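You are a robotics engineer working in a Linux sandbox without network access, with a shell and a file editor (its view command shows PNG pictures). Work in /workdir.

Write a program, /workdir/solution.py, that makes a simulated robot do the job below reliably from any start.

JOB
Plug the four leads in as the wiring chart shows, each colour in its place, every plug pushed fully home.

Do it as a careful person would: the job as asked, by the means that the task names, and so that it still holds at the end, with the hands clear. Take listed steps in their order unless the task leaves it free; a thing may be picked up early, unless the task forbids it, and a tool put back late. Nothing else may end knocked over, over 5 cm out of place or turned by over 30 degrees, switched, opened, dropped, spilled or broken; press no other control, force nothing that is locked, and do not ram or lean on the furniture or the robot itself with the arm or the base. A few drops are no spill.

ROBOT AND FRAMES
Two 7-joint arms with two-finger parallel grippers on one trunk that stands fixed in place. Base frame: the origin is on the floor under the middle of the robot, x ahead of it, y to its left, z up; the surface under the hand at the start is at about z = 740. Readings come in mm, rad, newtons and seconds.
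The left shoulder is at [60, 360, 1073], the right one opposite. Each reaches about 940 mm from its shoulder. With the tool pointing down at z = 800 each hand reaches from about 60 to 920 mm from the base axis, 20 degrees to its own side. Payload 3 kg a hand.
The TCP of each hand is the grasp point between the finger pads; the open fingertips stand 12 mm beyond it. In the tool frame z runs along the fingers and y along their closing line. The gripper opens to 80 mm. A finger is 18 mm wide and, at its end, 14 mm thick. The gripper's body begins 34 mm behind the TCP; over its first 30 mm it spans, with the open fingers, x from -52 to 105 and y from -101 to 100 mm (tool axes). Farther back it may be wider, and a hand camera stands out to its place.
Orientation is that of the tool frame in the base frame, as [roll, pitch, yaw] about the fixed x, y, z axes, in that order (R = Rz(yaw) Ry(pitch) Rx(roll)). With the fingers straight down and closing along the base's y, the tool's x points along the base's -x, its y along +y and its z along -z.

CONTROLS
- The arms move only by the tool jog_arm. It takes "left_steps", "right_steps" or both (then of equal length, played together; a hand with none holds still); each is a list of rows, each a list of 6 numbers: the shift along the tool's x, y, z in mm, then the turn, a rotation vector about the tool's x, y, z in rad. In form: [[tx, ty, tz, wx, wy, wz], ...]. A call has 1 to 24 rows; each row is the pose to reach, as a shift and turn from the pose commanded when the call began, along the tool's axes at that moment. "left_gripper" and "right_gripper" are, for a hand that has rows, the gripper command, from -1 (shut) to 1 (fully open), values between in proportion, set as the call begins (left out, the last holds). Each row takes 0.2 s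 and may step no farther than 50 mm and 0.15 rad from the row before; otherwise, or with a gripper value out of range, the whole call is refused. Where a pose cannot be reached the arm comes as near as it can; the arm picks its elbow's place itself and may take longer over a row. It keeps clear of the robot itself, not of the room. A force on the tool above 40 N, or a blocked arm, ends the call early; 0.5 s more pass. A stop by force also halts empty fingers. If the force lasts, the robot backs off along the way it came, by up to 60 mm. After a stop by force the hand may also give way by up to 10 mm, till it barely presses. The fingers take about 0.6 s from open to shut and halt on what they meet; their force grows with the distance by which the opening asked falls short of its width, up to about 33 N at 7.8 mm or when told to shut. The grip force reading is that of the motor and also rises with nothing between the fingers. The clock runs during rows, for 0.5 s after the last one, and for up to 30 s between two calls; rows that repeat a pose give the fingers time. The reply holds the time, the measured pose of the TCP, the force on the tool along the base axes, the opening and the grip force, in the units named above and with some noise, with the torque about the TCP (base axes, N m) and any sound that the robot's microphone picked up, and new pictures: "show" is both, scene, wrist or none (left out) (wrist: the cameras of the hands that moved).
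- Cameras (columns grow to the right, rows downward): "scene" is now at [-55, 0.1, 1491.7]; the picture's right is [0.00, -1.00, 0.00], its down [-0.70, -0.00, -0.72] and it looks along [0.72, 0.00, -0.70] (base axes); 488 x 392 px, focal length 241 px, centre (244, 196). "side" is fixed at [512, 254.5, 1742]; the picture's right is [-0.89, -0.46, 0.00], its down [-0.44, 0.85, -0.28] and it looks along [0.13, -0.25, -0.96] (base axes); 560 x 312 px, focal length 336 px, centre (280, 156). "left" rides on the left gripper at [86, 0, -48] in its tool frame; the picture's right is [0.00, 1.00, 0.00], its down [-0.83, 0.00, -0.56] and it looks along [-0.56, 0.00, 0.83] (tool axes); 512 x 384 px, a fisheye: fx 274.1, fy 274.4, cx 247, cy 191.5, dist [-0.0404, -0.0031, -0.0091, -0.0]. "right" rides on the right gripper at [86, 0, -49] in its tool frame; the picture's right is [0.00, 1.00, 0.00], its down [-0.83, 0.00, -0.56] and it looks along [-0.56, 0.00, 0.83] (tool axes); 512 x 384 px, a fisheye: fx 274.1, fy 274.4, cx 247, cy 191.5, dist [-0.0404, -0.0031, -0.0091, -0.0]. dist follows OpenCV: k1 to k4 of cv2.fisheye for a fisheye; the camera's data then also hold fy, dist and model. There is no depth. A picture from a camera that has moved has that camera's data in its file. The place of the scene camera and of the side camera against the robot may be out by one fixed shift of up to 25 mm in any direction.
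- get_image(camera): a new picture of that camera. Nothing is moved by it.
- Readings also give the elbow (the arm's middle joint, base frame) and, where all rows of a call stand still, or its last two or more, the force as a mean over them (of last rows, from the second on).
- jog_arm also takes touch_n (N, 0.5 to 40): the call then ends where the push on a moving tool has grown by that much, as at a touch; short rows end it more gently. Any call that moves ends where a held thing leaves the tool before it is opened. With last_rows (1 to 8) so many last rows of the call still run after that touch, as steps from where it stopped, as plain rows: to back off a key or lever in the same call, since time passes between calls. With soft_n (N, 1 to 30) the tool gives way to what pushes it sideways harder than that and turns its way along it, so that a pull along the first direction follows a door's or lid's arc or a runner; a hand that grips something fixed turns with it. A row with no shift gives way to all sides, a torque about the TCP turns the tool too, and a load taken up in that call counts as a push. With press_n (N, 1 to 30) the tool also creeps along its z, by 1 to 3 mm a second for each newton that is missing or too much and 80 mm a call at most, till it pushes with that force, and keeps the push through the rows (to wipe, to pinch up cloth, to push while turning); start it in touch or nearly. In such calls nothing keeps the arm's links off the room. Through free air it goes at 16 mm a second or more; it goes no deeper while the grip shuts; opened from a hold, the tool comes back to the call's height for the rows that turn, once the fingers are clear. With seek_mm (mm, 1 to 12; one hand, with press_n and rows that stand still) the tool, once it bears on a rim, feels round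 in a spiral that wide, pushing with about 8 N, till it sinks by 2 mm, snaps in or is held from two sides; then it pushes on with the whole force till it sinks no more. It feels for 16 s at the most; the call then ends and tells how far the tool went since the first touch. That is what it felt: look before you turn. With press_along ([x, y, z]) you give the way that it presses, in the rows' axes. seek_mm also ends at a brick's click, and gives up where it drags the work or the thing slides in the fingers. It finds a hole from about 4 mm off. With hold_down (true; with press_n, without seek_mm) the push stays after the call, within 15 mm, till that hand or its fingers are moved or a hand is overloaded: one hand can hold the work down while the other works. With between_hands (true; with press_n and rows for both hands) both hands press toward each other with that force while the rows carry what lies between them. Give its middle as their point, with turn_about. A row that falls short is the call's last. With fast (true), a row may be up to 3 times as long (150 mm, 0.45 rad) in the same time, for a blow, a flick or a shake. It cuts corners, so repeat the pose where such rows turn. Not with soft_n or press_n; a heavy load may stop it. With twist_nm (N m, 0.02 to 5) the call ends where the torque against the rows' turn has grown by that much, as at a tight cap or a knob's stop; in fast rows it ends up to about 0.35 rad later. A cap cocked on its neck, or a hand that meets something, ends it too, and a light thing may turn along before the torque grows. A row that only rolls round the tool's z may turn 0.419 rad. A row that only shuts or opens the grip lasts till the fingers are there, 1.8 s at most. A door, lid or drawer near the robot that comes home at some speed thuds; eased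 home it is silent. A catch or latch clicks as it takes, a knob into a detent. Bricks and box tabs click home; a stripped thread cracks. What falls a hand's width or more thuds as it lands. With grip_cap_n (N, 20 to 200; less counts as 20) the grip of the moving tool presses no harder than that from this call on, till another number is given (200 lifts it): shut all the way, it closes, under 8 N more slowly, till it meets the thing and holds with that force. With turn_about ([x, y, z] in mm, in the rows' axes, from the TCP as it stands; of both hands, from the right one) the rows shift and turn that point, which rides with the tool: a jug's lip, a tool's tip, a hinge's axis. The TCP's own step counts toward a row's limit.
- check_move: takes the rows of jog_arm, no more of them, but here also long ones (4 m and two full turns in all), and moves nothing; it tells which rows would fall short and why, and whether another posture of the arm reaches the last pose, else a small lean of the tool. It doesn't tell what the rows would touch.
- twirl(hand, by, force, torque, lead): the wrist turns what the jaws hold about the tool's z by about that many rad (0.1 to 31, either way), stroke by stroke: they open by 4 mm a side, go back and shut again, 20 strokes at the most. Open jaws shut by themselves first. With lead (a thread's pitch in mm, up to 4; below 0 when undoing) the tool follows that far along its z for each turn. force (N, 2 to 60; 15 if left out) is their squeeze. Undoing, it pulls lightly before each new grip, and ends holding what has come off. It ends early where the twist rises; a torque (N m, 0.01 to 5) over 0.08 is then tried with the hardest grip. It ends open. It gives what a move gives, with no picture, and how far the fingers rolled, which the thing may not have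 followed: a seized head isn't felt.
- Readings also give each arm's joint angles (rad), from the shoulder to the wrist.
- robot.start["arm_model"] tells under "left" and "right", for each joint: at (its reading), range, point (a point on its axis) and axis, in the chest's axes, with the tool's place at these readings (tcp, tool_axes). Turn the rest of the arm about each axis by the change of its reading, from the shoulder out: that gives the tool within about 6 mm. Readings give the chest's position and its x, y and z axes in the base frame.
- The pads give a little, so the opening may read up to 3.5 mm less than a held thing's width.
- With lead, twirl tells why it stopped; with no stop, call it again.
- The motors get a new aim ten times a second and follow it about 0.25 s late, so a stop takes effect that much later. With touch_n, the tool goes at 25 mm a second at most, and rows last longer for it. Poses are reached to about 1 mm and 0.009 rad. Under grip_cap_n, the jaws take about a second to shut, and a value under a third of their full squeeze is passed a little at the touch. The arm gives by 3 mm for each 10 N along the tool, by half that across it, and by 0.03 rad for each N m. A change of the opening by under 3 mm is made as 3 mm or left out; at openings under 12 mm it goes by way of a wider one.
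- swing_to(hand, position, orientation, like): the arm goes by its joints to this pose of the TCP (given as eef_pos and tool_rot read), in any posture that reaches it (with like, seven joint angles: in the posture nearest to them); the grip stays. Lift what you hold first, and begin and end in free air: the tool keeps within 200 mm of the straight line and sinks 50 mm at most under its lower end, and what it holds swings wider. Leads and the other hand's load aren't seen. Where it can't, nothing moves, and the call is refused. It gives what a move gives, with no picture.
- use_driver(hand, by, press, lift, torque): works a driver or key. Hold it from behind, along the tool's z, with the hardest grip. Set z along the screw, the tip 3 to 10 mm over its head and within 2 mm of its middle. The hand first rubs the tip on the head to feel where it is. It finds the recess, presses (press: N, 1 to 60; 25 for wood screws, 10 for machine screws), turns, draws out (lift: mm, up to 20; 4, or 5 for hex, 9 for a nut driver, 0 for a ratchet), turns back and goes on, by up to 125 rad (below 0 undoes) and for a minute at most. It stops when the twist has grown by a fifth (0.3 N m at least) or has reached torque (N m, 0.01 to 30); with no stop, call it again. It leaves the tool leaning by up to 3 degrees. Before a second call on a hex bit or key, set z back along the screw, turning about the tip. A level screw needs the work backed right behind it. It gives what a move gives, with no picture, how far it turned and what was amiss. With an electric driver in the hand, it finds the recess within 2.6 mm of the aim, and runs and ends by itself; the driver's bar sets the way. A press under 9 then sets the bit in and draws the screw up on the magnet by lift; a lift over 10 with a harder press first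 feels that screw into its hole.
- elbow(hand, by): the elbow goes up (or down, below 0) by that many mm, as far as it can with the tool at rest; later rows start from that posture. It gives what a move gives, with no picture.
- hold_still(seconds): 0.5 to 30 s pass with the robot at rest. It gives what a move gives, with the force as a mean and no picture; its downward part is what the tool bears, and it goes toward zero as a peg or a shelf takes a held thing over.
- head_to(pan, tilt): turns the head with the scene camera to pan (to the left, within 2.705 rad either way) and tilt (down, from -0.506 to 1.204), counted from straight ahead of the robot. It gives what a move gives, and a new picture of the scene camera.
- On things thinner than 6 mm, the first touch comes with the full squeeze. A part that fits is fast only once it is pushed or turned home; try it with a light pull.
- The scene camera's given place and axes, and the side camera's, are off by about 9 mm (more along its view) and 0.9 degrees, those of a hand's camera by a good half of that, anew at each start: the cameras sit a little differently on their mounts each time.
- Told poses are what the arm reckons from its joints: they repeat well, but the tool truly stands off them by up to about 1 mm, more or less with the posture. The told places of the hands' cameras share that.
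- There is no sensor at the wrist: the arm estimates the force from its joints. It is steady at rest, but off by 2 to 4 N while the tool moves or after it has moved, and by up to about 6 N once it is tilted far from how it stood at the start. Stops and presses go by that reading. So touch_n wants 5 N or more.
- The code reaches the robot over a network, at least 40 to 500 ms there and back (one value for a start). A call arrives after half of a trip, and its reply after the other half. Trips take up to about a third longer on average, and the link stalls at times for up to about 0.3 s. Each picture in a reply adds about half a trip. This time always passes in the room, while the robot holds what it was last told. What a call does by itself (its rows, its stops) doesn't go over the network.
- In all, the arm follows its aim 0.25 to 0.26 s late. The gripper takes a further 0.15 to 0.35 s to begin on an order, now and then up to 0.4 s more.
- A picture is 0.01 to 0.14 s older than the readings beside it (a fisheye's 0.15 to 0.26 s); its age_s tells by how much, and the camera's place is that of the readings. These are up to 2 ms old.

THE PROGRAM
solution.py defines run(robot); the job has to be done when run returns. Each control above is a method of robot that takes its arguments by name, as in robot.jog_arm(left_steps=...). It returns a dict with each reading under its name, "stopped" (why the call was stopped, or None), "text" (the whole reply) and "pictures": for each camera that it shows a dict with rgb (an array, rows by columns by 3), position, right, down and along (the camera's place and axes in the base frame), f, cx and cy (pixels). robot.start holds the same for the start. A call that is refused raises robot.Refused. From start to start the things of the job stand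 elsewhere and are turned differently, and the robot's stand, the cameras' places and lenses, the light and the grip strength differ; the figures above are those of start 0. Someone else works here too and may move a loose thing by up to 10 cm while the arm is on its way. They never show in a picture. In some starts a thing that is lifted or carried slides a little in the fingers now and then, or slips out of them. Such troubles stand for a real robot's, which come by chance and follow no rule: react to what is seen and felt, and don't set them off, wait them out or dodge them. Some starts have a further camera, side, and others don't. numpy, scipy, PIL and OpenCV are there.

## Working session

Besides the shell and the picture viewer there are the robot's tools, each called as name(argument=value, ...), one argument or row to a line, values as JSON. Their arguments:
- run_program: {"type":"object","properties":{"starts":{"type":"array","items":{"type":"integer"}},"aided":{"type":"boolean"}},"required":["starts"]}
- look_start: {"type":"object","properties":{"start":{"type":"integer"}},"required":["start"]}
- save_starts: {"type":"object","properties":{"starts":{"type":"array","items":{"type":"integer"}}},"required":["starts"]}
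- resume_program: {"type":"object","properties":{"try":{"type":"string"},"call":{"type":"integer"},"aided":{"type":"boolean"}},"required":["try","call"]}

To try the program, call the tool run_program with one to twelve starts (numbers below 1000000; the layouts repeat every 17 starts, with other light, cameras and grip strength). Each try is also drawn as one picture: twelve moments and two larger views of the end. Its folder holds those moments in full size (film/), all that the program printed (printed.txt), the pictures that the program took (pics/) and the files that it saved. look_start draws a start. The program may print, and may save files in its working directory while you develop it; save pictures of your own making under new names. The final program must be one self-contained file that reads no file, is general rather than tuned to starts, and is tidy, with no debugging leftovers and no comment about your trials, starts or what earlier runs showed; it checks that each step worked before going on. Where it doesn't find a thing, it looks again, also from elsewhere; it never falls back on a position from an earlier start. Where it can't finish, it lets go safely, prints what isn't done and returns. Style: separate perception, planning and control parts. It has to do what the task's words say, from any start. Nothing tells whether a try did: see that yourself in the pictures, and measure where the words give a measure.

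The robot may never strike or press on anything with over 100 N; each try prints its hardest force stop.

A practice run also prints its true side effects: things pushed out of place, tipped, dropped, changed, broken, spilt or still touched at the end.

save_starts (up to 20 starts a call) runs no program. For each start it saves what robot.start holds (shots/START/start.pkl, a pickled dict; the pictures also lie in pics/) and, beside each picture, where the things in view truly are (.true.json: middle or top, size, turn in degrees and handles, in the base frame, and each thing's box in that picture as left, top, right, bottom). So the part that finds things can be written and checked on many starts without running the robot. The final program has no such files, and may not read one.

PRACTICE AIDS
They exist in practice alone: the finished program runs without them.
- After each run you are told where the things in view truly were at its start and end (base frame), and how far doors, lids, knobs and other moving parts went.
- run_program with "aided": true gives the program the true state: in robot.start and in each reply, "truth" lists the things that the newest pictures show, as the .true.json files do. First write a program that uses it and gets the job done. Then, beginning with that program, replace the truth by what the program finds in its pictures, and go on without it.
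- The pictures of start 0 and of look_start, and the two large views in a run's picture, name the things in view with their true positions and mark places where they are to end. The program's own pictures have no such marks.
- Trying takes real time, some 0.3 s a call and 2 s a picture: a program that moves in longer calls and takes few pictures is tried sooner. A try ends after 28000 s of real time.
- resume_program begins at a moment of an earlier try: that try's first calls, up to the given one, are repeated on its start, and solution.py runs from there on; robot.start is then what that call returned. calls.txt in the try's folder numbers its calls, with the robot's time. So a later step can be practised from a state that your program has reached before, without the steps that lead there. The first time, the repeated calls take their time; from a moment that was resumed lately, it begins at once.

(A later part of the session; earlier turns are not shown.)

run_program(
  starts=[58560,60890,63220,65550,67880,70210,72540,74870,77200,79530,81860,88850],
)

```text
start 58560: the program ran to its end; ended at 705 s after 407 calls; force stops 0; side effects: none; picture: runs/032_start58560/film.png
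truly, at the start (base frame, mm): yellow lead middle [508.0, 26.0, 743.0]; yellow plug middle [582.0, 111.0, 747.0], turned -73.0 degrees; yellow plug middle [618.0, -4.0, 747.0], turned -73.0 degrees; red lead middle [446.0, -316.0, 743.0]; red plug middle [517.0, -228.0, 747.0], turned -71.0 degrees; red plug middle [556.0, -342.0, 747.0], turned -71.0 degrees; blue lead middle [475.0, 285.0, 743.0]; blue plug middle [585.0, 310.0, 747.0], turned -109.0 degrees; blue plug middle [545.0, 197.0, 747.0], turned -109.0 degrees; green lead middle [483.0, -129.0, 743.0]; green plug middle [575.0, -63.0, 747.0], turned -86.0 degrees; green plug middle [583.0, -183.0, 747.0], turned -86.0 degrees; second strobe middle [749.0, -168.0, 799.0], turned -102.0 degrees; third strobe middle [757.0, -359.0, 799.0], turned -99.0 degrees; strobe controller middle [783.0, 218.0, 762.0], turned -90.0 degrees; first strobe middle [775.0, 21.0, 799.0], turned -90.0 degrees
truly, at the end (base frame, mm): yellow lead middle [747.0, 304.0, 888.0]; yellow plug middle [741.0, 257.0, 792.0], turned 132.0 degrees; yellow plug middle [742.0, 369.0, 792.0], turned 55.0 degrees; red lead middle [733.0, 88.0, 834.0]; red plug middle [740.0, 178.0, 792.0], turned 146.0 degrees; red plug middle [732.0, 60.0, 792.0], turned 61.0 degrees; blue lead middle [741.0, -77.0, 886.0]; blue plug middle [715.0, -120.0, 792.0], turned 122.0 degrees; blue plug middle [733.0, -19.0, 792.0], turned 85.0 degrees; green lead middle [709.0, -264.0, 888.0]; green plug middle [721.0, -312.0, 792.0], turned 137.0 degrees; green plug middle [699.0, -198.0, 792.0], turned 52.0 degrees
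Setback: the YELLOW plug has slipped from the fingers
All leads are plugged in as the chart shows.

start 60890: the program ran to its end; ended at 753 s after 424 calls; force stops 0; side effects: none; picture: runs/032_start60890/film.png
truly, at the start (base frame, mm): yellow lead middle [482.0, 270.0, 743.0]; yellow plug middle [595.0, 265.0, 747.0], turned -125.0 degrees; yellow plug middle [526.0, 166.0, 747.0], turned -125.0 degrees; red lead middle [468.0, -173.0, 743.0]; red plug middle [572.0, -129.0, 747.0], turned -99.0 degrees; red plug middle [553.0, -248.0, 747.0], turned -99.0 degrees; blue lead middle [469.0, 419.0, 743.0]; blue plug middle [576.0, 455.0, 747.0], turned -103.0 degrees; blue plug middle [548.0, 339.0, 747.0], turned -103.0 degrees; green lead middle [447.0, -25.0, 743.0]; green plug middle [501.0, 75.0, 747.0], turned -60.0 degrees; green plug middle [560.0, -30.0, 747.0], turned -60.0 degrees; strobe controller middle [743.0, 318.0, 762.0], turned -91.0 degrees; foot switch middle [770.0, 452.0, 768.0], turned -88.0 degrees; first strobe middle [758.0, 116.0, 799.0], turned -101.0 degrees
truly, at the end (base frame, mm): yellow lead middle [717.0, 394.0, 889.0]; yellow plug middle [700.0, 358.0, 792.0], turned 119.0 degrees; yellow plug middle [728.0, 450.0, 792.0], turned 53.0 degrees; red lead middle [718.0, 191.0, 833.0]; red plug middle [700.0, 278.0, 792.0], turned 159.0 degrees; red plug middle [724.0, 163.0, 792.0], turned 83.0 degrees; blue lead middle [702.0, 62.0, 829.0]; blue plug middle [709.0, 85.0, 792.0], turned 118.0 degrees; blue plug middle [699.0, -24.0, 792.0], turned 35.0 degrees; green lead middle [716.0, -165.0, 887.0]; green plug middle [741.0, -203.0, 792.0], turned 170.0 degrees; green plug middle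 [699.0, -104.0, 792.0], turned 55.0 degrees
All leads are plugged in as the chart shows.

start 63220: the program ran to its end; ended at 802 s after 460 calls; force stops 1, the hardest at 40 N; side effects: none; picture: runs/032_start63220/film.png
truly, at the start (base frame, mm): yellow lead middle [568.0, 178.0, 743.0]; yellow plug middle [677.0, 207.0, 747.0], turned -107.0 degrees; yellow plug middle [642.0, 92.0, 747.0], turned -107.0 degrees; red lead middle [519.0, -242.0, 743.0]; red plug middle [631.0, -254.0, 747.0], turned -128.0 degrees; red plug middle [557.0, -348.0, 747.0], turned -128.0 degrees; blue lead middle [580.0, 373.0, 743.0]; blue plug middle [670.0, 442.0, 747.0], turned -85.0 degrees; blue plug middle [681.0, 322.0, 747.0], turned -85.0 degrees; green lead middle [549.0, -117.0, 743.0]; green plug middle [640.0, -50.0, 747.0], turned -86.0 degrees; green plug middle [648.0, -170.0, 747.0], turned -86.0 degrees; second strobe middle [813.0, -114.0, 799.0], turned -91.0 degrees; third strobe middle [829.0, -299.0, 799.0], turned -83.0 degrees; first strobe middle [803.0, 78.0, 799.0], turned -87.0 degrees
truly, at the end (base frame, mm): yellow lead middle [783.0, 352.0, 887.0]; yellow plug middle [787.0, 304.0, 792.0], turned 137.0 degrees; yellow plug middle [765.0, 419.0, 792.0], turned 52.0 degrees; red lead middle [775.0, 181.0, 888.0]; red plug middle [759.0, 116.0, 792.0], turned 127.0 degrees; red plug middle [793.0, 224.0, 792.0], turned 39.0 degrees; blue lead middle [757.0, 10.0, 825.0]; blue plug middle [763.0, 36.0, 792.0], turned 123.0 degrees; blue plug middle [772.0, -72.0, 792.0], turned 51.0 degrees; green lead middle [770.0, -178.0, 830.0]; green plug middle [770.0, -152.0, 792.0], turned 127.0 degrees; green plug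 middle [782.0, -264.0, 792.0], turned 49.0 degrees
Setback: the fingers missed the YELLOW plug
All leads are plugged in as the chart shows.

start 65550: the program ran to its end; ended at 684 s after 413 calls; force stops 0; side effects: none; picture: runs/032_start65550/film.png
truly, at the start (base frame, mm): yellow lead middle [527.0, 1.0, 743.0]; yellow plug middle [626.0, 54.0, 747.0], turned -94.0 degrees; yellow plug middle [618.0, -66.0, 747.0], turned -94.0 degrees; red lead middle [448.0, -357.0, 743.0]; red plug middle [520.0, -270.0, 747.0], turned -72.0 degrees; red plug middle [557.0, -384.0, 747.0], turned -72.0 degrees; blue lead middle [532.0, 255.0, 743.0]; blue plug middle [602.0, 344.0, 747.0], turned -71.0 degrees; blue plug middle [642.0, 231.0, 747.0], turned -70.0 degrees; green lead middle [551.0, -160.0, 743.0]; green plug middle [655.0, -115.0, 747.0], turned -99.0 degrees; green plug middle [637.0, -234.0, 747.0], turned -99.0 degrees
truly, at the end (base frame, mm): yellow lead middle [773.0, 253.0, 888.0]; yellow plug middle [769.0, 212.0, 792.0], turned 156.0 degrees; yellow plug middle [772.0, 312.0, 792.0], turned 58.0 degrees; red lead middle [771.0, 84.0, 886.0]; red plug middle [759.0, 14.0, 792.0], turned 97.0 degrees; red plug middle [770.0, 132.0, 792.0], turned 39.0 degrees; blue lead middle [753.0, -93.0, 831.0]; blue plug middle [751.0, -65.0, 792.0], turned 122.0 degrees; blue plug middle [757.0, -177.0, 792.0], turned 16.0 degrees; green lead middle [759.0, -285.0, 833.0]; green plug middle [754.0, -257.0, 792.0], turned 121.0 degrees; green plug middle [786.0, -371.0, 792.0], turned 54.0 degrees
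All leads are plugged in as the chart shows.

start 67880: the program ran to its end; ended at 706 s after 405 calls; force stops 0; side effects: none; picture: runs/032_start67880/film.png
truly, at the start (base frame, mm): yellow lead middle [543.0, 189.0, 745.0]; yellow plug middle [651.0, 210.0, 747.0], turned -111.0 degrees; yellow plug middle [614.0, 101.0, 747.0], turned -110.0 degrees; red lead middle [560.0, -155.0, 743.0]; red plug middle [672.0, -138.0, 747.0], turned -113.0 degrees; red plug middle [624.0, -248.0, 747.0], turned -113.0 degrees; blue lead middle [629.0, 551.0, 743.0]; blue plug middle [741.0, 564.0, 747.0], turned -115.0 degrees; blue plug middle [690.0, 456.0, 747.0], turned -115.0 degrees; green lead middle [500.0, 112.0, 743.0]; green plug middle [605.0, 155.0, 747.0], turned -99.0 degrees; green plug middle [585.0, 38.0, 747.0], turned -99.0 degrees; second strobe middle [823.0, -62.0, 799.0], turned -87.0 degrees; third strobe middle [852.0, -257.0, 799.0], turned -105.0 degrees; first strobe middle [802.0, 128.0, 799.0], turned -79.0 degrees
truly, at the end (base frame, mm): yellow lead middle [778.0, 400.0, 888.0]; yellow plug middle [758.0, 358.0, 792.0], turned 128.0 degrees; yellow plug middle [788.0, 463.0, 792.0], turned 52.0 degrees; red lead middle [758.0, 227.0, 888.0]; red plug middle [753.0, 159.0, 792.0], turned 128.0 degrees; red plug middle [758.0, 278.0, 792.0], turned 54.0 degrees; blue lead middle [790.0, 22.0, 886.0]; blue plug middle [778.0, -25.0, 792.0], turned 122.0 degrees; blue plug middle [769.0, 80.0, 792.0], turned 87.0 degrees; green lead middle [793.0, -127.0, 833.0]; green plug middle [782.0, -105.0, 792.0], turned 123.0 degrees; green plug middle [821.0, -207.0, 792.0], turned 42.0 degrees
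All leads are plugged in as the chart shows.

start 70210: the program ran to its end; ended at 773 s after 456 calls; force stops 0; side effects: none; picture: runs/032_start70210/film.png
truly, at the start (base frame, mm): yellow lead middle [558.0, 45.0, 743.0]; yellow plug middle [658.0, 97.0, 747.0], turned -94.0 degrees; yellow plug middle [649.0, -23.0, 747.0], turned -94.0 degrees; red lead middle [585.0, -362.0, 743.0]; red plug middle [672.0, -290.0, 747.0], turned -82.0 degrees; red plug middle [688.0, -409.0, 747.0], turned -82.0 degrees; blue lead middle [593.0, 311.0, 743.0]; blue plug middle [706.0, 320.0, 747.0], turned -117.0 degrees; blue plug middle [650.0, 214.0, 747.0], turned -117.0 degrees; green lead middle [552.0, -101.0, 743.0]; green plug middle [662.0, -76.0, 747.0], turned -109.0 degrees; green plug middle [623.0, -189.0, 747.0], turned -109.0 degrees; strobe controller middle [864.0, 167.0, 762.0], turned -98.0 degrees; foot switch middle [911.0, 333.0, 768.0], turned -79.0 degrees; second strobe middle [859.0, -212.0, 799.0], turned -86.0 degrees
truly, at the end (base frame, mm): yellow lead middle [846.0, 258.0, 887.0]; yellow plug middle [828.0, 213.0, 792.0], turned 125.0 degrees; yellow plug middle [869.0, 325.0, 792.0], turned 58.0 degrees; red lead middle [837.0, 61.0, 877.0]; red plug middle [808.0, 22.0, 792.0], turned 126.0 degrees; red plug middle [815.0, 134.0, 792.0], turned 79.0 degrees; blue lead middle [801.0, -127.0, 887.0]; blue plug middle [814.0, -175.0, 792.0], turned 142.0 degrees; blue plug middle [792.0, -57.0, 792.0], turned 66.0 degrees; green lead middle [819.0, -271.0, 832.0]; green plug middle [820.0, -254.0, 792.0], turned 122.0 degrees; green plug middle [825.0, -354.0, 792.0], turned 53.0 degrees
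All leads are plugged in as the chart shows.

start 72540: the program ran to its end; ended at 788 s after 470 calls; force stops 1, the hardest at 40 N; side effects: none; picture: runs/032_start72540/film.png
truly, at the start (base frame, mm): yellow lead middle [458.0, 153.0, 743.0]; yellow plug middle [561.0, 199.0, 747.0], turned -98.0 degrees; yellow plug middle [545.0, 80.0, 747.0], turned -98.0 degrees; red lead middle [406.0, -360.0, 743.0]; red plug middle [474.0, -270.0, 747.0], turned -69.0 degrees; red plug middle [517.0, -382.0, 747.0], turned -69.0 degrees; blue lead middle [513.0, 348.0, 743.0]; blue plug middle [620.0, 385.0, 747.0], turned -103.0 degrees; blue plug middle [592.0, 268.0, 747.0], turned -103.0 degrees; green lead middle [496.0, -118.0, 743.0]; green plug middle [604.0, -85.0, 747.0], turned -105.0 degrees; green plug middle [572.0, -201.0, 747.0], turned -105.0 degrees; second strobe middle [760.0, -168.0, 799.0], turned -90.0 degrees; third strobe middle [753.0, -352.0, 799.0], turned -76.0 degrees; first strobe middle [750.0, 27.0, 799.0], turned -79.0 degrees; strobe controller middle [751.0, 213.0, 762.0], turned -91.0 degrees
truly, at the end (base frame, mm): yellow lead middle [709.0, 292.0, 888.0]; yellow plug middle [709.0, 253.0, 792.0], turned 135.0 degrees; yellow plug middle [720.0, 350.0, 792.0], turned 56.0 degrees; red lead middle [717.0, 106.0, 886.0]; red plug middle [701.0, 58.0, 792.0], turned 119.0 degrees; red plug middle [708.0, 173.0, 792.0], turned 85.0 degrees; blue lead middle [722.0, -82.0, 888.0]; blue plug middle [717.0, -129.0, 792.0], turned 140.0 degrees; blue plug middle [716.0, -20.0, 792.0], turned 67.0 degrees; green lead middle [706.0, -236.0, 828.0]; green plug middle [717.0, -209.0, 792.0], turned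 112.0 degrees; green plug middle [702.0, -324.0, 792.0], turned 45.0 degrees
All leads are plugged in as the chart shows.

start 74870: the program ran to its end; ended at 732 s after 435 calls; force stops 1, the hardest at 40 N; side effects: none; picture: runs/032_start74870/film.png
truly, at the start (base frame, mm): yellow lead middle [534.0, 0.0, 743.0]; yellow plug middle [617.0, 76.0, 747.0], turned -79.0 degrees; yellow plug middle [639.0, -42.0, 747.0], turned -79.0 degrees; red lead middle [538.0, -414.0, 743.0]; red plug middle [621.0, -338.0, 747.0], turned -79.0 degrees; red plug middle [643.0, -456.0, 747.0], turned -79.0 degrees; blue lead middle [505.0, 251.0, 743.0]; blue plug middle [613.0, 284.0, 747.0], turned -105.0 degrees; blue plug middle [582.0, 168.0, 747.0], turned -105.0 degrees; green lead middle [475.0, -182.0, 743.0]; green plug middle [515.0, -76.0, 747.0], turned -53.0 degrees; green plug middle [588.0, -172.0, 747.0], turned -53.0 degrees; second strobe middle [802.0, -215.0, 799.0], turned -90.0 degrees; strobe controller middle [788.0, 168.0, 762.0], turned -88.0 degrees; third strobe middle [816.0, -409.0, 799.0], turned -122.0 degrees; foot switch middle [838.0, 305.0, 768.0], turned -88.0 degrees
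truly, at the end (base frame, mm): yellow lead middle [778.0, 245.0, 887.0]; yellow plug middle [744.0, 206.0, 792.0], turned 165.0 degrees; yellow plug middle [795.0, 304.0, 792.0], turned 59.0 degrees; red lead middle [780.0, 64.0, 885.0]; red plug middle [779.0, 14.0, 792.0], turned 132.0 degrees; red plug middle [747.0, 126.0, 792.0], turned 82.0 degrees; blue lead middle [753.0, -94.0, 822.0]; blue plug middle [764.0, -64.0, 792.0], turned 119.0 degrees; blue plug middle [760.0, -175.0, 792.0], turned 59.0 degrees; green lead middle [770.0, -275.0, 832.0]; green plug middle [760.0, -255.0, 792.0], turned 129.0 degrees; green plug middle [802.0, -352.0, 792.0], turned 39.0 degrees
All leads are plugged in as the chart shows.

start 77200: the program ran to its end; ended at 830 s after 421 calls; force stops 1, the hardest at 40 N; side effects: none; picture: runs/032_start77200/film.png
truly, at the start (base frame, mm): yellow lead middle [512.0, 23.0, 743.0]; yellow plug middle [558.0, 126.0, 747.0], turned -56.0 degrees; yellow plug middle [625.0, 26.0, 747.0], turned -56.0 degrees; red lead middle [490.0, -270.0, 744.0]; red plug middle [596.0, -232.0, 747.0], turned -104.0 degrees; red plug middle [570.0, -349.0, 747.0], turned -102.0 degrees; blue lead middle [501.0, 229.0, 743.0]; blue plug middle [543.0, 334.0, 747.0], turned -54.0 degrees; blue plug middle [614.0, 237.0, 747.0], turned -54.0 degrees; green lead middle [482.0, -161.0, 745.0]; green plug middle [517.0, -54.0, 747.0], turned -51.0 degrees; green plug middle [594.0, -147.0, 747.0], turned -50.0 degrees; second strobe middle [752.0, -165.0, 799.0], turned -90.0 degrees; third strobe middle [780.0, -343.0, 799.0], turned -90.0 degrees; first strobe middle [767.0, 19.0, 799.0], turned -105.0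 degrees; wiring chart middle [943.0, 10.0, 882.0], turned -90.0 degrees
truly, at the end (base frame, mm): yellow lead middle [760.0, 300.0, 887.0]; yellow plug middle [739.0, 252.0, 792.0], turned 109.0 degrees; yellow plug middle [763.0, 366.0, 792.0], turned 57.0 degrees; red lead middle [754.0, 116.0, 885.0]; red plug middle [737.0, 69.0, 792.0], turned 122.0 degrees; red plug middle [732.0, 173.0, 792.0], turned 96.0 degrees; blue lead middle [702.0, -40.0, 824.0]; blue plug middle [716.0, -8.0, 792.0], turned 120.0 degrees; blue plug middle [710.0, -125.0, 792.0], turned 61.0 degrees; green lead middle [709.0, -276.0, 880.0]; green plug middle [710.0, -205.0, 792.0], turned 57.0 degrees; green plug middle [738.0, -304.0, 792.0], turned -28.0 degrees
Setback: the fingers missed the BLUE plug
All leads are plugged in as the chart shows.

start 79530: the program ran to its end; ended at 1026 s after 595 calls; force stops 6, the hardest at 45 N; side effects: none; picture: runs/032_start79530/film.png
truly, at the start (base frame, mm): yellow lead middle [451.0, 165.0, 743.0]; yellow plug middle [563.0, 157.0, 747.0], turned -126.0 degrees; yellow plug middle [493.0, 60.0, 747.0], turned -126.0 degrees; red lead middle [440.0, -388.0, 743.0]; red plug middle [505.0, -296.0, 747.0], turned -68.0 degrees; red plug middle [551.0, -407.0, 747.0], turned -68.0 degrees; blue lead middle [476.0, 362.0, 743.0]; blue plug middle [589.0, 358.0, 747.0], turned -124.0 degrees; blue plug middle [522.0, 258.0, 747.0], turned -124.0 degrees; green lead middle [411.0, -131.0, 743.0]; green plug middle [504.0, -65.0, 747.0], turned -87.0 degrees; green plug middle [511.0, -185.0, 747.0], turned -87.0 degrees; second strobe middle [745.0, -171.0, 799.0], turned -86.0 degrees; third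 strobe middle [778.0, -348.0, 799.0], turned -89.0 degrees; first strobe middle [745.0, 16.0, 799.0], turned -96.0 degrees; foot switch middle [732.0, 358.0, 768.0], turned -92.0 degrees
truly, at the end (base frame, mm): yellow lead middle [707.0, 318.0, 889.0]; yellow plug middle [721.0, 261.0, 792.0], turned 127.0 degrees; yellow plug middle [689.0, 359.0, 792.0], turned 32.0 degrees; red lead middle [733.0, 109.0, 883.0]; red plug middle [708.0, 60.0, 792.0], turned 123.0 degrees; red plug middle [724.0, 182.0, 792.0], turned 84.0 degrees; blue lead middle [690.0, -49.0, 826.0]; blue plug middle [698.0, -19.0, 792.0], turned 127.0 degrees; blue plug middle [700.0, -134.0, 792.0], turned 53.0 degrees; green lead middle [670.0, -207.0, 799.0]; green plug middle [707.0, -214.0, 792.0], turned 132.0 degrees; green plug middle [690.0, -321.0, 747.0], turned -162.0 degrees
Setback: stopped in row 1 (right hand): the force on the tool passed its limit at 40 N (the readings are from after the stop); the commanded pose is now the measured one
Setback: stopped in row 1 (right hand): the force on the tool passed its limit at 43 N (the readings are from after the stop); the commanded pose is now the measured one
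Setback: no plug can be taken
Setback: stopped in row 1 (right hand): the force on the tool passed its limit at 40 N (the readings are from after the stop); the commanded pose is now the measured one
Setback: stopped in row 1 (right hand): the force on the tool passed its limit at 45 N (the readings are from after the stop); the commanded pose is now the measured one
Setback: no plug can be taken
Setback: stopped in row 1 (right hand): the force on the tool passed its limit at 40 N (the readings are from after the stop); the commanded pose is now the measured one
Setback: stopped in row 1 (right hand): the force on the tool passed its limit at 44 N (the readings are from after the stop); the commanded pose is now the measured one
Setback: no plug can be taken
Not done: no GREEN plug is in STROBE 3 IN

start 81860: the program ran to its end; ended at 735 s after 443 calls; force stops 0; side effects: none; picture: runs/032_start81860/film.png
truly, at the start (base frame, mm): yellow lead middle [445.0, 171.0, 743.0]; yellow plug middle [531.0, 245.0, 747.0], turned -81.0 degrees; yellow plug middle [549.0, 126.0, 747.0], turned -81.0 degrees; red lead middle [526.0, -301.0, 743.0]; red plug middle [623.0, -243.0, 747.0], turned -91.0 degrees; red plug middle [620.0, -363.0, 747.0], turned -91.0 degrees; blue lead middle [479.0, 380.0, 743.0]; blue plug middle [575.0, 439.0, 747.0], turned -91.0 degrees; blue plug middle [574.0, 319.0, 747.0], turned -91.0 degrees; green lead middle [508.0, -14.0, 743.0]; green plug middle [621.0, -28.0, 747.0], turned -129.0 degrees; green plug middle [545.0, -121.0, 747.0], turned -129.0 degrees; strobe controller middle [744.0, 272.0, 762.0], turned -85.0 degrees; second strobe middle [778.0, -96.0, 799.0], turned -91.0 degrees;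 foot switch middle [779.0, 427.0, 768.0], turned -83.0 degrees; third strobe middle [752.0, -283.0, 799.0], turned -91.0 degrees
truly, at the end (base frame, mm): yellow lead middle [726.0, 354.0, 886.0]; yellow plug middle [699.0, 308.0, 792.0], turned 144.0 degrees; yellow plug middle [737.0, 422.0, 792.0], turned 61.0 degrees; red lead middle [699.0, 197.0, 826.0]; red plug middle [705.0, 228.0, 792.0], turned 123.0 degrees; red plug middle [708.0, 112.0, 792.0], turned 40.0 degrees; blue lead middle [719.0, -22.0, 888.0]; blue plug middle [737.0, -55.0, 792.0], turned 168.0 degrees; blue plug middle [708.0, 32.0, 792.0], turned 52.0 degrees; green lead middle [718.0, -159.0, 826.0]; green plug middle [735.0, -135.0, 792.0], turned 109.0 degrees; green plug middle [711.0, -242.0, 792.0], turned 52.0 degrees
All leads are plugged in as the chart shows.

start 88850: the program ran to its end; ended at 727 s after 448 calls; force stops 0; side effects: none; picture: runs/032_start88850/film.png
truly, at the start (base frame, mm): yellow lead middle [490.0, 117.0, 743.0]; yellow plug middle [603.0, 124.0, 747.0], turned -118.0 degrees; yellow plug middle [546.0, 19.0, 747.0], turned -118.0 degrees; red lead middle [435.0, -366.0, 743.0]; red plug middle [520.0, -292.0, 747.0], turned -81.0 degrees; red plug middle [538.0, -411.0, 747.0], turned -81.0 degrees; blue lead middle [512.0, 252.0, 743.0]; blue plug middle [593.0, 331.0, 747.0], turned -78.0 degrees; blue plug middle [618.0, 214.0, 747.0], turned -78.0 degrees; green lead middle [482.0, -82.0, 743.0]; green plug middle [593.0, -60.0, 747.0], turned -111.0 degrees; green plug middle [550.0, -172.0, 747.0], turned -111.0 degrees; strobe controller middle [768.0, 220.0, 762.0], turned -95.0 degrees; second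 strobe middle [735.0, -154.0, 799.0], turned -86.0 degrees; foot switch middle [761.0, 363.0, 768.0], turned -92.0 degrees; third strobe middle [789.0, -342.0, 799.0], turned -95.0 degrees
truly, at the end (base frame, mm): yellow lead middle [717.0, 303.0, 887.0]; yellow plug middle [729.0, 263.0, 792.0], turned 162.0 degrees; yellow plug middle [718.0, 364.0, 792.0], turned 54.0 degrees; red lead middle [743.0, 116.0, 887.0]; red plug middle [742.0, 68.0, 792.0], turned 132.0 degrees; red plug middle [722.0, 184.0, 792.0], turned 70.0 degrees; blue lead middle [709.0, -36.0, 823.0]; blue plug middle [740.0, -12.0, 792.0], turned 86.0 degrees; blue plug middle [690.0, -117.0, 792.0], turned 58.0 degrees; green lead middle [719.0, -261.0, 886.0]; green plug middle [751.0, -299.0, 792.0], turned 171.0 degrees; green plug middle [695.0, -196.0, 792.0], turned 61.0 degrees
All leads are plugged in as the chart shows.
```

```bash
cd /workdir && ls runs/032_start79530/pics | grep png | tr '\n' ' '; awk '{printf "%s:%s:%s  ", $1,$2,substr($4,1,3)} NR%14==0{print ""}' runs/032_start79530/calls.txt | sed -n '3,9p;31,44p'
```

```text
000_left.png 000_right.png 000_scene.png 000_side.png 005_right.png 007_right.png 012_right.png 016_right.png 018_right.png 025_left.png 028_left.png 033_left.png 037_left.png 040_left.png 042_left.png 045_left.png 052_right.png 054_right.png 063_right.png 078_right.png 080_right.png 083_right.png 091_right.png 097_right.png 103_right.png 106_right.png 125_right.png 127_right.png 133_left.png 135_left.png 167_right.png 170_right.png 177_right.png 188_right.png 190_right.png 193_right.png 209_right.png 213_right.png 217_right.png 224_left.png 235_left.png 241_left.png 244_left.png 246_left.png 260_left.png 262_left.png 264_left.png 273_left.png 281_right.png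 283_right.png 308_right.png 314_left.png 316_left.png 323_left.png 335_left.png 337_left.png 339_left.png 347_left.png 352_left.png 357_left.png 359_left.png 377_left.png 380_left.png 382_left.png 396_left.png 398_left.png 400_left.png 407_left.png 416_right.png 418_right.png 425_right.png 439_right.png 441_right.png 443_right.png 450_right.png 455_right.png 463_left.png 465_left.png 467_left.png 484_left.png 490_right.png 492_right.png 506_right.png 508_right.png 510_right.png 517_right.png 523_right.png 525_right.png 536_right.png 538_right.png 547_right.png 549_right.png 552_right.png 554_right.png 566_right.png 568_right.png 578_right.png 580_right.png 583_right.png 585_right.png 597_right.png 599_right.png 612_left.png 615_left.png 618_left.png 621_left.png 626_left.png 629_left.png 632_left.png 635_left.png 639_left.png 642_left.png 645_left.png 648_left.png 29:57.7:swi  30:58.0:get  31:61.7:swi  32:61.8:get  33:63.7:swi  34:63.8:get  35:70.2:swi  36:73.4:swi  37:75.6:swi  38:77.9:swi  39:78.0:get  40:79.8:jog  41:79.9:get  42:81.8:jog  
43:83.0:jog  44:84.2:jog  45:85.0:jog  46:88.2:jog  47:89.4:jog  48:89.6:get  49:91.3:jog  50:92.8:swi  51:94.2:swi  52:96.8:swi  53:99.3:swi  54:101.5:swi  55:103.6:hol  56:105.3:swi  
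57:106.6:swi  58:108.0:swi  59:108.8:jog  60:108.9:get  61:110.3:swi  62:110.5:get  63:111.8:swi  64:111.9:get  65:114.0:swi  66:116.7:jog  67:120.1:jog  68:122.7:jog  69:124.4:jog  70:125.8:jog  
71:126.0:get  72:128.0:swi  73:129.8:swi  74:131.7:swi  75:133.3:jog  76:133.4:get  77:137.5:swi  78:139.5:swi  79:141.5:swi  80:143.6:swi  81:143.7:get  82:145.6:jog  83:145.7:get  84:147.4:jog  
85:148.9:jog  86:150.2:jog  87:151.1:jog  88:153.9:jog  89:155.2:jog  90:156.3:jog  91:158.9:swi  92:159.7:jog  93:162.6:jog  94:164.2:jog  95:165.5:jog  96:167.8:swi  97:170.3:swi  98:171.9:jog  
99:172.0:get  100:174.4:swi  101:174.6:get  102:179.1:swi  103:181.2:swi  104:184.1:swi  105:186.2:swi  106:186.4:get  107:188.3:jog  108:188.5:get  109:190.2:jog  110:192.3:jog  111:193.7:jog  112:194.6:jog  
113:197.7:jog  114:199.1:jog  115:200.2:jog  116:201.4:swi  117:202.9:swi  118:204.2:swi  119:207.1:swi  120:208.1:swi  121:210.3:hol  122:211.4:swi  123:212.7:swi  124:214.0:swi  125:214.9:swi  126:215.8:jog  
421:742.6:jog  422:744.0:jog  423:745.1:jog  424:746.2:swi  425:747.1:jog  426:750.3:jog  427:751.6:jog  428:752.8:jog  429:755.3:swi  430:757.5:swi  431:759.1:jog  432:759.3:get  433:763.0:swi  434:765.1:swi  
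435:769.3:swi  436:771.9:swi  437:773.7:swi  438:773.9:get  439:775.6:jog  440:776.0:get  441:777.6:jog  442:778.9:jog  443:780.1:jog  444:781.1:jog  445:784.3:jog  446:785.7:jog  447:787.6:jog  448:789.1:swi  
449:791.5:swi  450:792.8:swi  451:794.9:swi  452:795.7:jog  453:795.9:get  454:797.1:swi  455:797.2:get  456:798.5:swi  457:798.7:get  458:800.4:swi  459:803.0:jog  460:806.5:jog  461:809.1:jog  462:810.8:jog  
463:812.2:jog  464:812.3:get  465:817.5:swi  466:819.5:swi  467:821.2:swi  468:824.2:swi  469:825.8:jog  470:826.0:get  471:827.6:jog  472:827.8:get  473:830.2:jog  474:831.6:jog  475:833.0:jog  476:834.1:jog  
477:835.6:jog  478:839.6:swi  479:841.5:swi  480:844.2:swi  481:845.6:jog  482:845.7:get  483:847.4:jog  484:847.5:get  485:849.1:jog  486:850.6:jog  487:852.0:jog  488:853.1:jog  489:854.5:jog  490:856.9:swi  
491:858.8:swi  492:860.7:jog  493:860.8:get  494:862.9:swi  495:863.0:get  496:866.8:swi  497:868.3:swi  498:868.5:get  499:870.2:jog  500:870.4:get  501:872.0:jog  502:873.2:jog  503:874.6:jog  504:875.8:jog  
505:877.2:jog  506:881.9:swi  507:883.8:swi  508:885.8:swi  509:887.4:swi  510:888.9:jog  511:889.0:get  512:890.7:jog  513:890.8:get  514:892.4:jog  515:894.1:jog  516:895.5:jog  517:896.6:jog  518:898.3:jog  
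519:899.8:jog  520:902.7:swi  521:905.4:swi  522:907.2:jog  523:907.3:get  524:909.4:swi  525:909.6:get  526:913.5:swi  527:915.1:swi  528:915.2:get  529:916.8:jog  530:917.0:get  531:918.6:jog  532:919.8:jog  
533:921.2:jog  534:922.4:jog  535:923.9:jog  536:928.4:swi  537:930.4:swi  538:932.4:swi  539:933.9:swi  540:935.3:jog  541:935.5:get  542:937.0:jog  543:937.2:get  544:938.8:jog  545:940.2:jog  546:941.7:jog  
547:942.7:jog  548:944.5:jog  549:945.9:jog  550:948.5:swi  551:950.9:swi  552:953.2:swi  553:956.7:swi  554:959.8:swi  555:962.2:swi  556:962.3:get  557:964.5:swi  558:966.9:swi  559:967.0:get  560:968.7:swi  
561:970.4:swi  562:970.5:get  563:972.3:swi  564:973.9:swi  565:974.0:get  566:977.9:swi  567:981.1:swi  568:982.9:swi  569:983.0:get  570:985.0:swi  571:987.0:swi  572:987.2:get  573:988.9:swi  574:990.4:swi  
575:990.5:get  576:993.0:swi  577:994.4:swi  578:994.5:get  579:998.7:swi  580:1001.2:swi  581:1002.9:swi  582:1003.0:get  583:1004.8:swi  584:1006.6:swi  585:1006.7:get  586:1009.0:swi  587:1010.5:swi  588:1010.7:get  
589:1013.1:swi  590:1014.6:swi  591:1014.7:get  592:1017.9:swi  593:1020.4:swi  594:1022.6:swi  595:1025.9:swi  
```

View /workdir/runs/032_start79530/film.png

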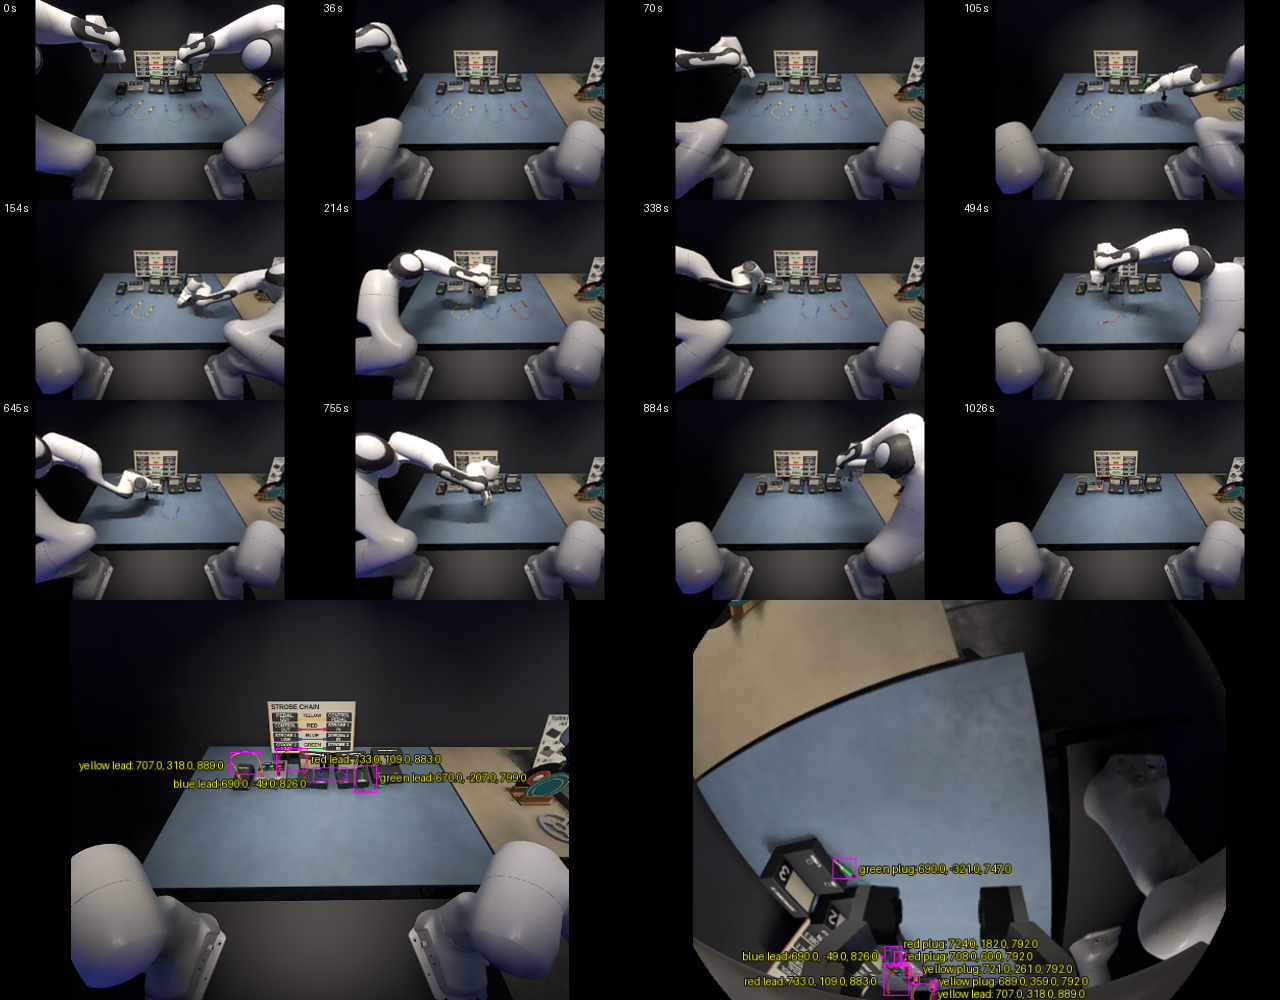

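```bash
cd /workdir && python3 -c "
from PIL import Image
import glob
fs=['091_right','097_right','103_right','106_right','125_right','127_right','523_right','525_right','554_right']
ims=[Image.open(f'runs/032_start79530/pics/{f}.png') for f in fs]
W=Image.new('RGB',(512*3,384*3))
for i,m in enumerate(ims): W.paste(m,(512*(i%3),384*(i//3)))
W.save('v/a.png')"; for f in 103 106 125 523 525 536 538 552 554; do cut -c1-150 runs/032_start79530/pics/${f}_right.json; echo; done
```

```text
{"position": [631.9, -164.6, 925.7], "right": [0.7635, -0.6458, 0.0026], "down": [-0.6179, -0.7293, 0.2936], "along": [-0.1878, -0.2258, -0.9559], "f"

{"position": [566.6, -155.8, 959.7], "right": [0.7625, -0.647, 0.0036], "down": [-0.6193, -0.7282, 0.2935], "along": [-0.1874, -0.226, -0.956], "f": 2

{"position": [494.2, -213.5, 1022.7], "right": [0.0015, 1.0, -0.0018], "down": [0.9386, -0.0008, 0.345], "along": [0.345, -0.0022, -0.9386], "f": 274.

{"position": [710.3, -370.8, 905.0], "right": [-0.9208, -0.3899, -0.0007], "down": [-0.3222, 0.7598, 0.5647], "along": [-0.2196, 0.5203, -0.8253], "f"

{"position": [746.9, -316.2, 940.4], "right": [-0.9208, -0.3901, 0.0005], "down": [-0.3216, 0.76, 0.5648], "along": [-0.2207, 0.5198, -0.8253], "f": 2

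{"position": [641.0, -203.3, 904.9], "right": [0.9283, 0.3718, 0.003], "down": [0.3056, -0.7675, 0.5635], "along": [0.2118, -0.5221, -0.8262], "f": 27

{"position": [603.3, -256.3, 940.2], "right": [0.9281, 0.3722, 0.0043], "down": [0.3052, -0.7676, 0.5635], "along": [0.2131, -0.5216, -0.8261], "f": 2

{"position": [708.7, -364.9, 905.0], "right": [-0.9253, -0.3792, -0.0003], "down": [-0.3134, 0.7641, 0.5638], "along": [-0.2137, 0.5218, -0.8259], "f"

{"position": [746.3, -311.8, 939.9], "right": [-0.9257, -0.3781, -0.0005], "down": [-0.3127, 0.7647, 0.5633], "along": [-0.2127, 0.5217, -0.8262], "f"
```

View /workdir/v/a.png

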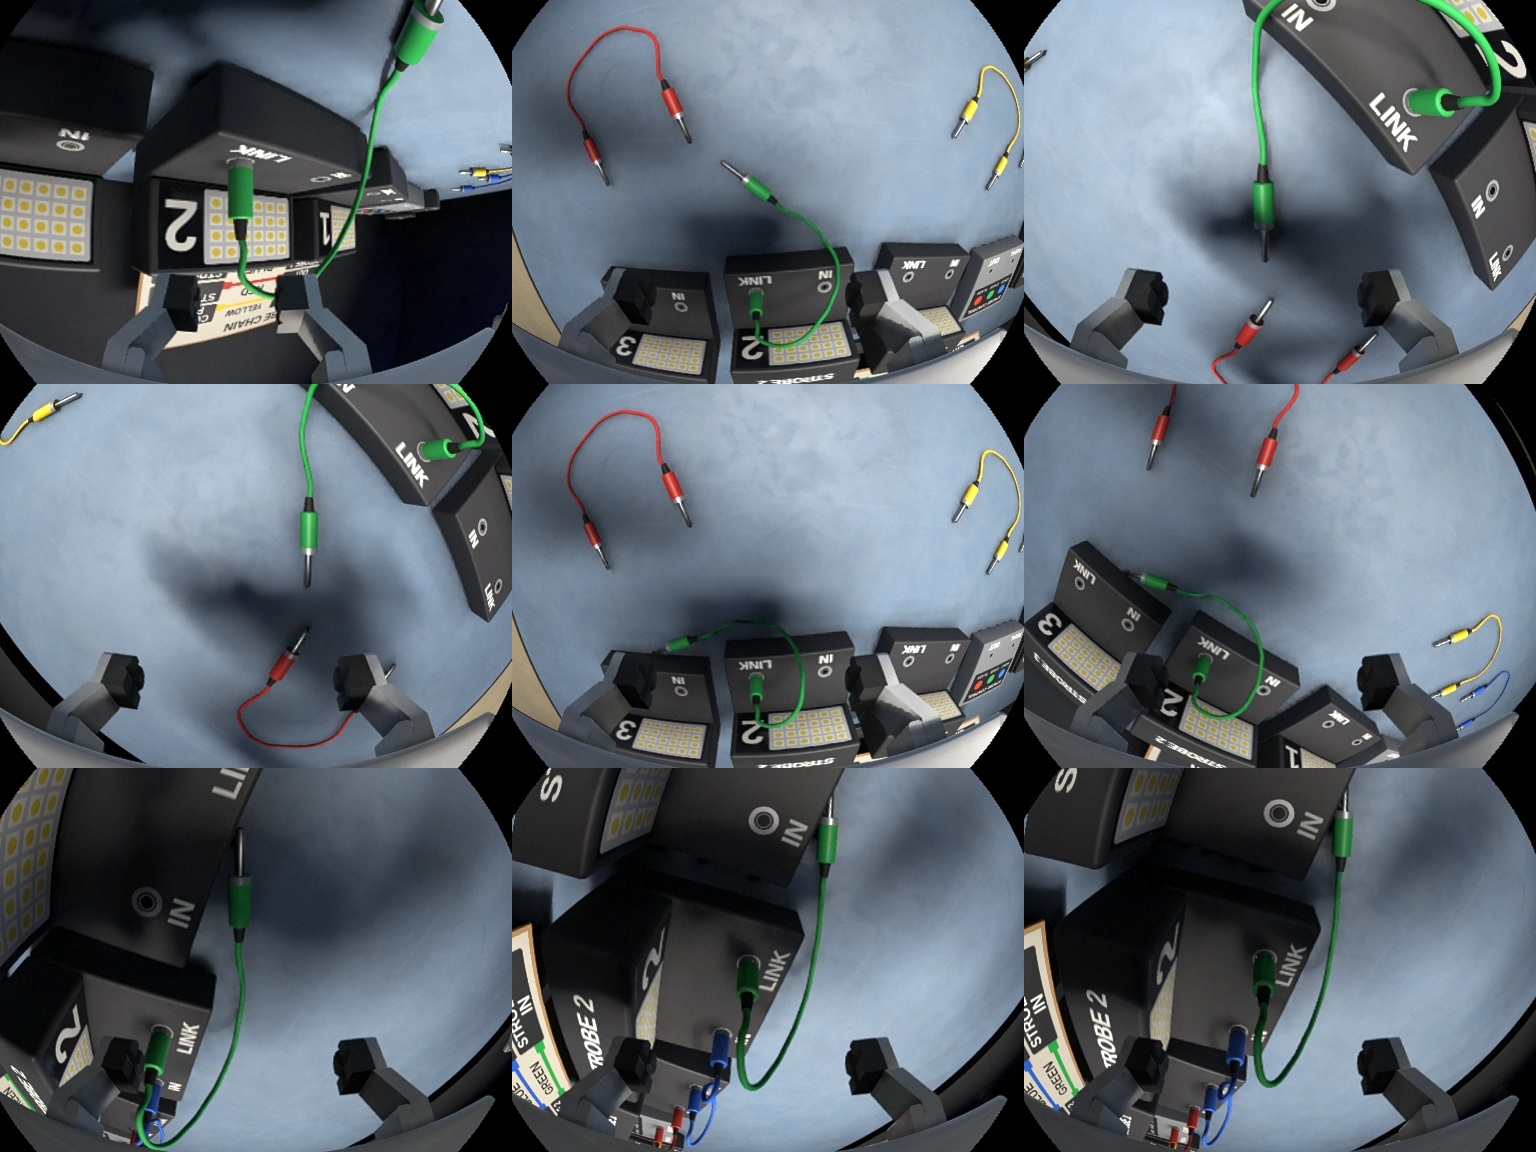

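save_starts(
  starts=[79530],
)

```text
shots/79530: start.pkl, pics/000_scene.true.json, pics/000_right.true.json, pics/000_left.true.json, pics/000_side.true.json
```

```bash
cd /workdir && cat parts/p2c_leads.py
```

```text
# ---- Leads

# The colours as (log red/green, log blue/green), less those of the table top.
COLOURS = {"YELLOW": (0.22, -1.05), "RED": (1.15, -0.15), "BLUE": (-0.38, 0.55), "GREEN": (-0.8, -0.7)}
LYING_Z = TABLE_Z + BARREL_RADIUS


def chroma(view):
    logs = np.log(blurred(view.rgb.astype(np.float32), 0.8) + 14.0)
    return logs[..., ::2] - logs[..., 1:2]


def table_cast(view, middle):
    """The hue of the table top around this point, as this camera sees it."""
    grid = level_grid(at_height(middle, TABLE_Z), 0.0, 300.0, 300.0, 4.0)
    return np.median(view.sample(chroma(view), grid)[view.sample(view.clear, grid) > 0.5], 0)


def tint(view, colour):
    """How much of the colour each pixel has: about 1 on a thing of that colour."""
    hue, wanted = chroma(view) - view.camera.cast, np.array(COLOURS[colour], np.float32)
    along, across = hue @ wanted, hue @ np.array([-wanted[1], wanted[0]])
    return np.clip((along - np.abs(across)) / (wanted @ wanted), 0.0, 1.0)


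def table_mask(view, blocks):
    """1 where the picture shows what lies on the table, 0 on the hand and the blocks."""
    mask = view.clear.copy()
    shares = np.array(list(itertools.product((-1, -0.5, 0, 0.5, 1), repeat=3)))
    for block in blocks:
        points = block.middle + (shares * (np.array(block.half) + 3.0)) @ rotation(UP * block.yaw).T
        points = points[(unit(points - view.position) @ view.axes[:, 2] > 0.0) & (points[:, 2] > TABLE_Z - 5)]
        if len(points):
            cv2.fillConvexPoly(mask, cv2.convexHull(view.project(points).astype(np.int32)), 0)
    return mask


def lying_plug(view, shade, place):
    """The plug whose barrel lies near this place, and how sure it is which end is its pin."""
    step = 0.5
    for _ in range(3):
        grid = level_grid(place, 0.0, 64.0, 64.0, step)
        patch = blurred(view.sample(shade, grid), 0.7 / step)
        patch = cv2.morphologyEx(patch, cv2.MORPH_CLOSE, disc(11))      # over the shine
        solid = (patch > 0.5 * np.median(patch[56:73, 56:73])).astype(np.uint8)
        solid = cv2.morphologyEx(solid, cv2.MORPH_OPEN, disc(19))
        parts = cv2.connectedComponents(solid)[1]
        if not parts[64, 64]:
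            return None, 0.0
        points = grid[parts == parts[64, 64]]
        place = points.mean(0)
    spread, axes = np.linalg.eigh(np.cov(points[:, :2].T))
    width, length = np.sqrt(12 * spread)
    if not (9.0 < width < 22.0 and 20.0 < length < 42.0):
        return None, 0.0
    plugs = [Plug(place, sign * np.r_[axes[:, 1], 0.0]) for sign in (1, -1)]
    votes = [pin_evidence(view, shade, plug) for plug in plugs]
    return plugs[int(np.argmax(votes))], abs(votes[0] - votes[1])


def pin_evidence(view, shade, plug):
    """Large if the cord leaves the plug behind its black boot and the pin stands out ahead."""
    def strip(image, start, end, half):
        middle = plug.point((start + end) / 2)
        return view.sample(image, level_grid(middle, yaw_of(plug.axis), end - start, 2 * half, 1.0))
    cord = strip(shade, -46.0, -32.0, 9.0).max(1).mean() / strip(shade, -10.0, 10.0, 3.0).mean()
    boot = strip(view.grey, -25.0, -19.0, 4.0).min(1).mean()
    return min(cord, 0.7) - 0.5 * boot


def note_leads(bench, view, colours):
    """Puts what the picture shows of these leads in the place of what was known of that part
    of the table."""
    step, reach = 2.0, min(500.0, 2.0 * (view.position[2] - LYING_Z))
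    mask = table_mask(view, bench.blocks())
    inner = cv2.erode(view.clear, disc(17), borderValue=0) * mask
    grid = level_grid(at_height(view.position, LYING_Z), 0.0, 800.0, 800.0, step)

    def shown(points, image):
        seen = view.sample(image, points) > 0.5
        return seen & (np.linalg.norm(points - view.position, axis=-1) < reach)

    def whole(plug):
        return shown(np.array([[plug.point(-20.0), plug.point(17.0)]]), inner).all()

    for colour in colours:
        shade = tint(view, colour)
        top = view.sample(shade * mask, grid) * shown(grid, mask)
        thick = blurred(top, 5.0 / step)
        peaks = (thick > 0.47) & (thick == cv2.dilate(thick, np.ones((11, 11), np.uint8)))
        fits = [lying_plug(view, shade, place) for place in grid[peaks][np.argsort(-thick[peaks])]]
        fresh = [plug for plug, sureness in fits if sureness > 0.15 and whole(plug)]
        plugs = []
        for plug in fresh + [plug for plug in bench.loose.get(colour, []) if not whole(plug)]:
            if all(flat_distance(plug.middle, other.middle) > 12.0 for other in plugs):
                plugs.append(plug)
        bench.loose[colour] = plugs[:2]
        points = grid[(top > 0.2) & (top > blurred(top, 6.0 / step) + 0.1)]
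        old = bench.cords.get(colour, points[:0])
        bench.cords[colour] = np.vstack([points, old[~shown(old[None], mask)[0]] if len(old) else old])


def placed_in_height(sightings):
    """The plug that has been seen, as if it lay flat, in pairs of a plug and an eye; or None if
    these disagree. Its cord may hold it off the table."""
    (first, _), (last, _) = sightings[0], sightings[-1]
    slopes = [(plug.middle - eye) / (LYING_Z - eye[2]) for plug, eye in (sightings[0], sightings[-1])]
    parting = slopes[0] - slopes[1]
    rise = max((last.middle - first.middle) @ parting / (parting @ parting + 0.003), 0.0)
    middle = first.middle + rise * slopes[0]
    agreed = rise < 30.0 and flat_distance(middle, last.middle + rise * slopes[1]) < 6.0
    return Plug(middle, first.axis) if agreed else None
```

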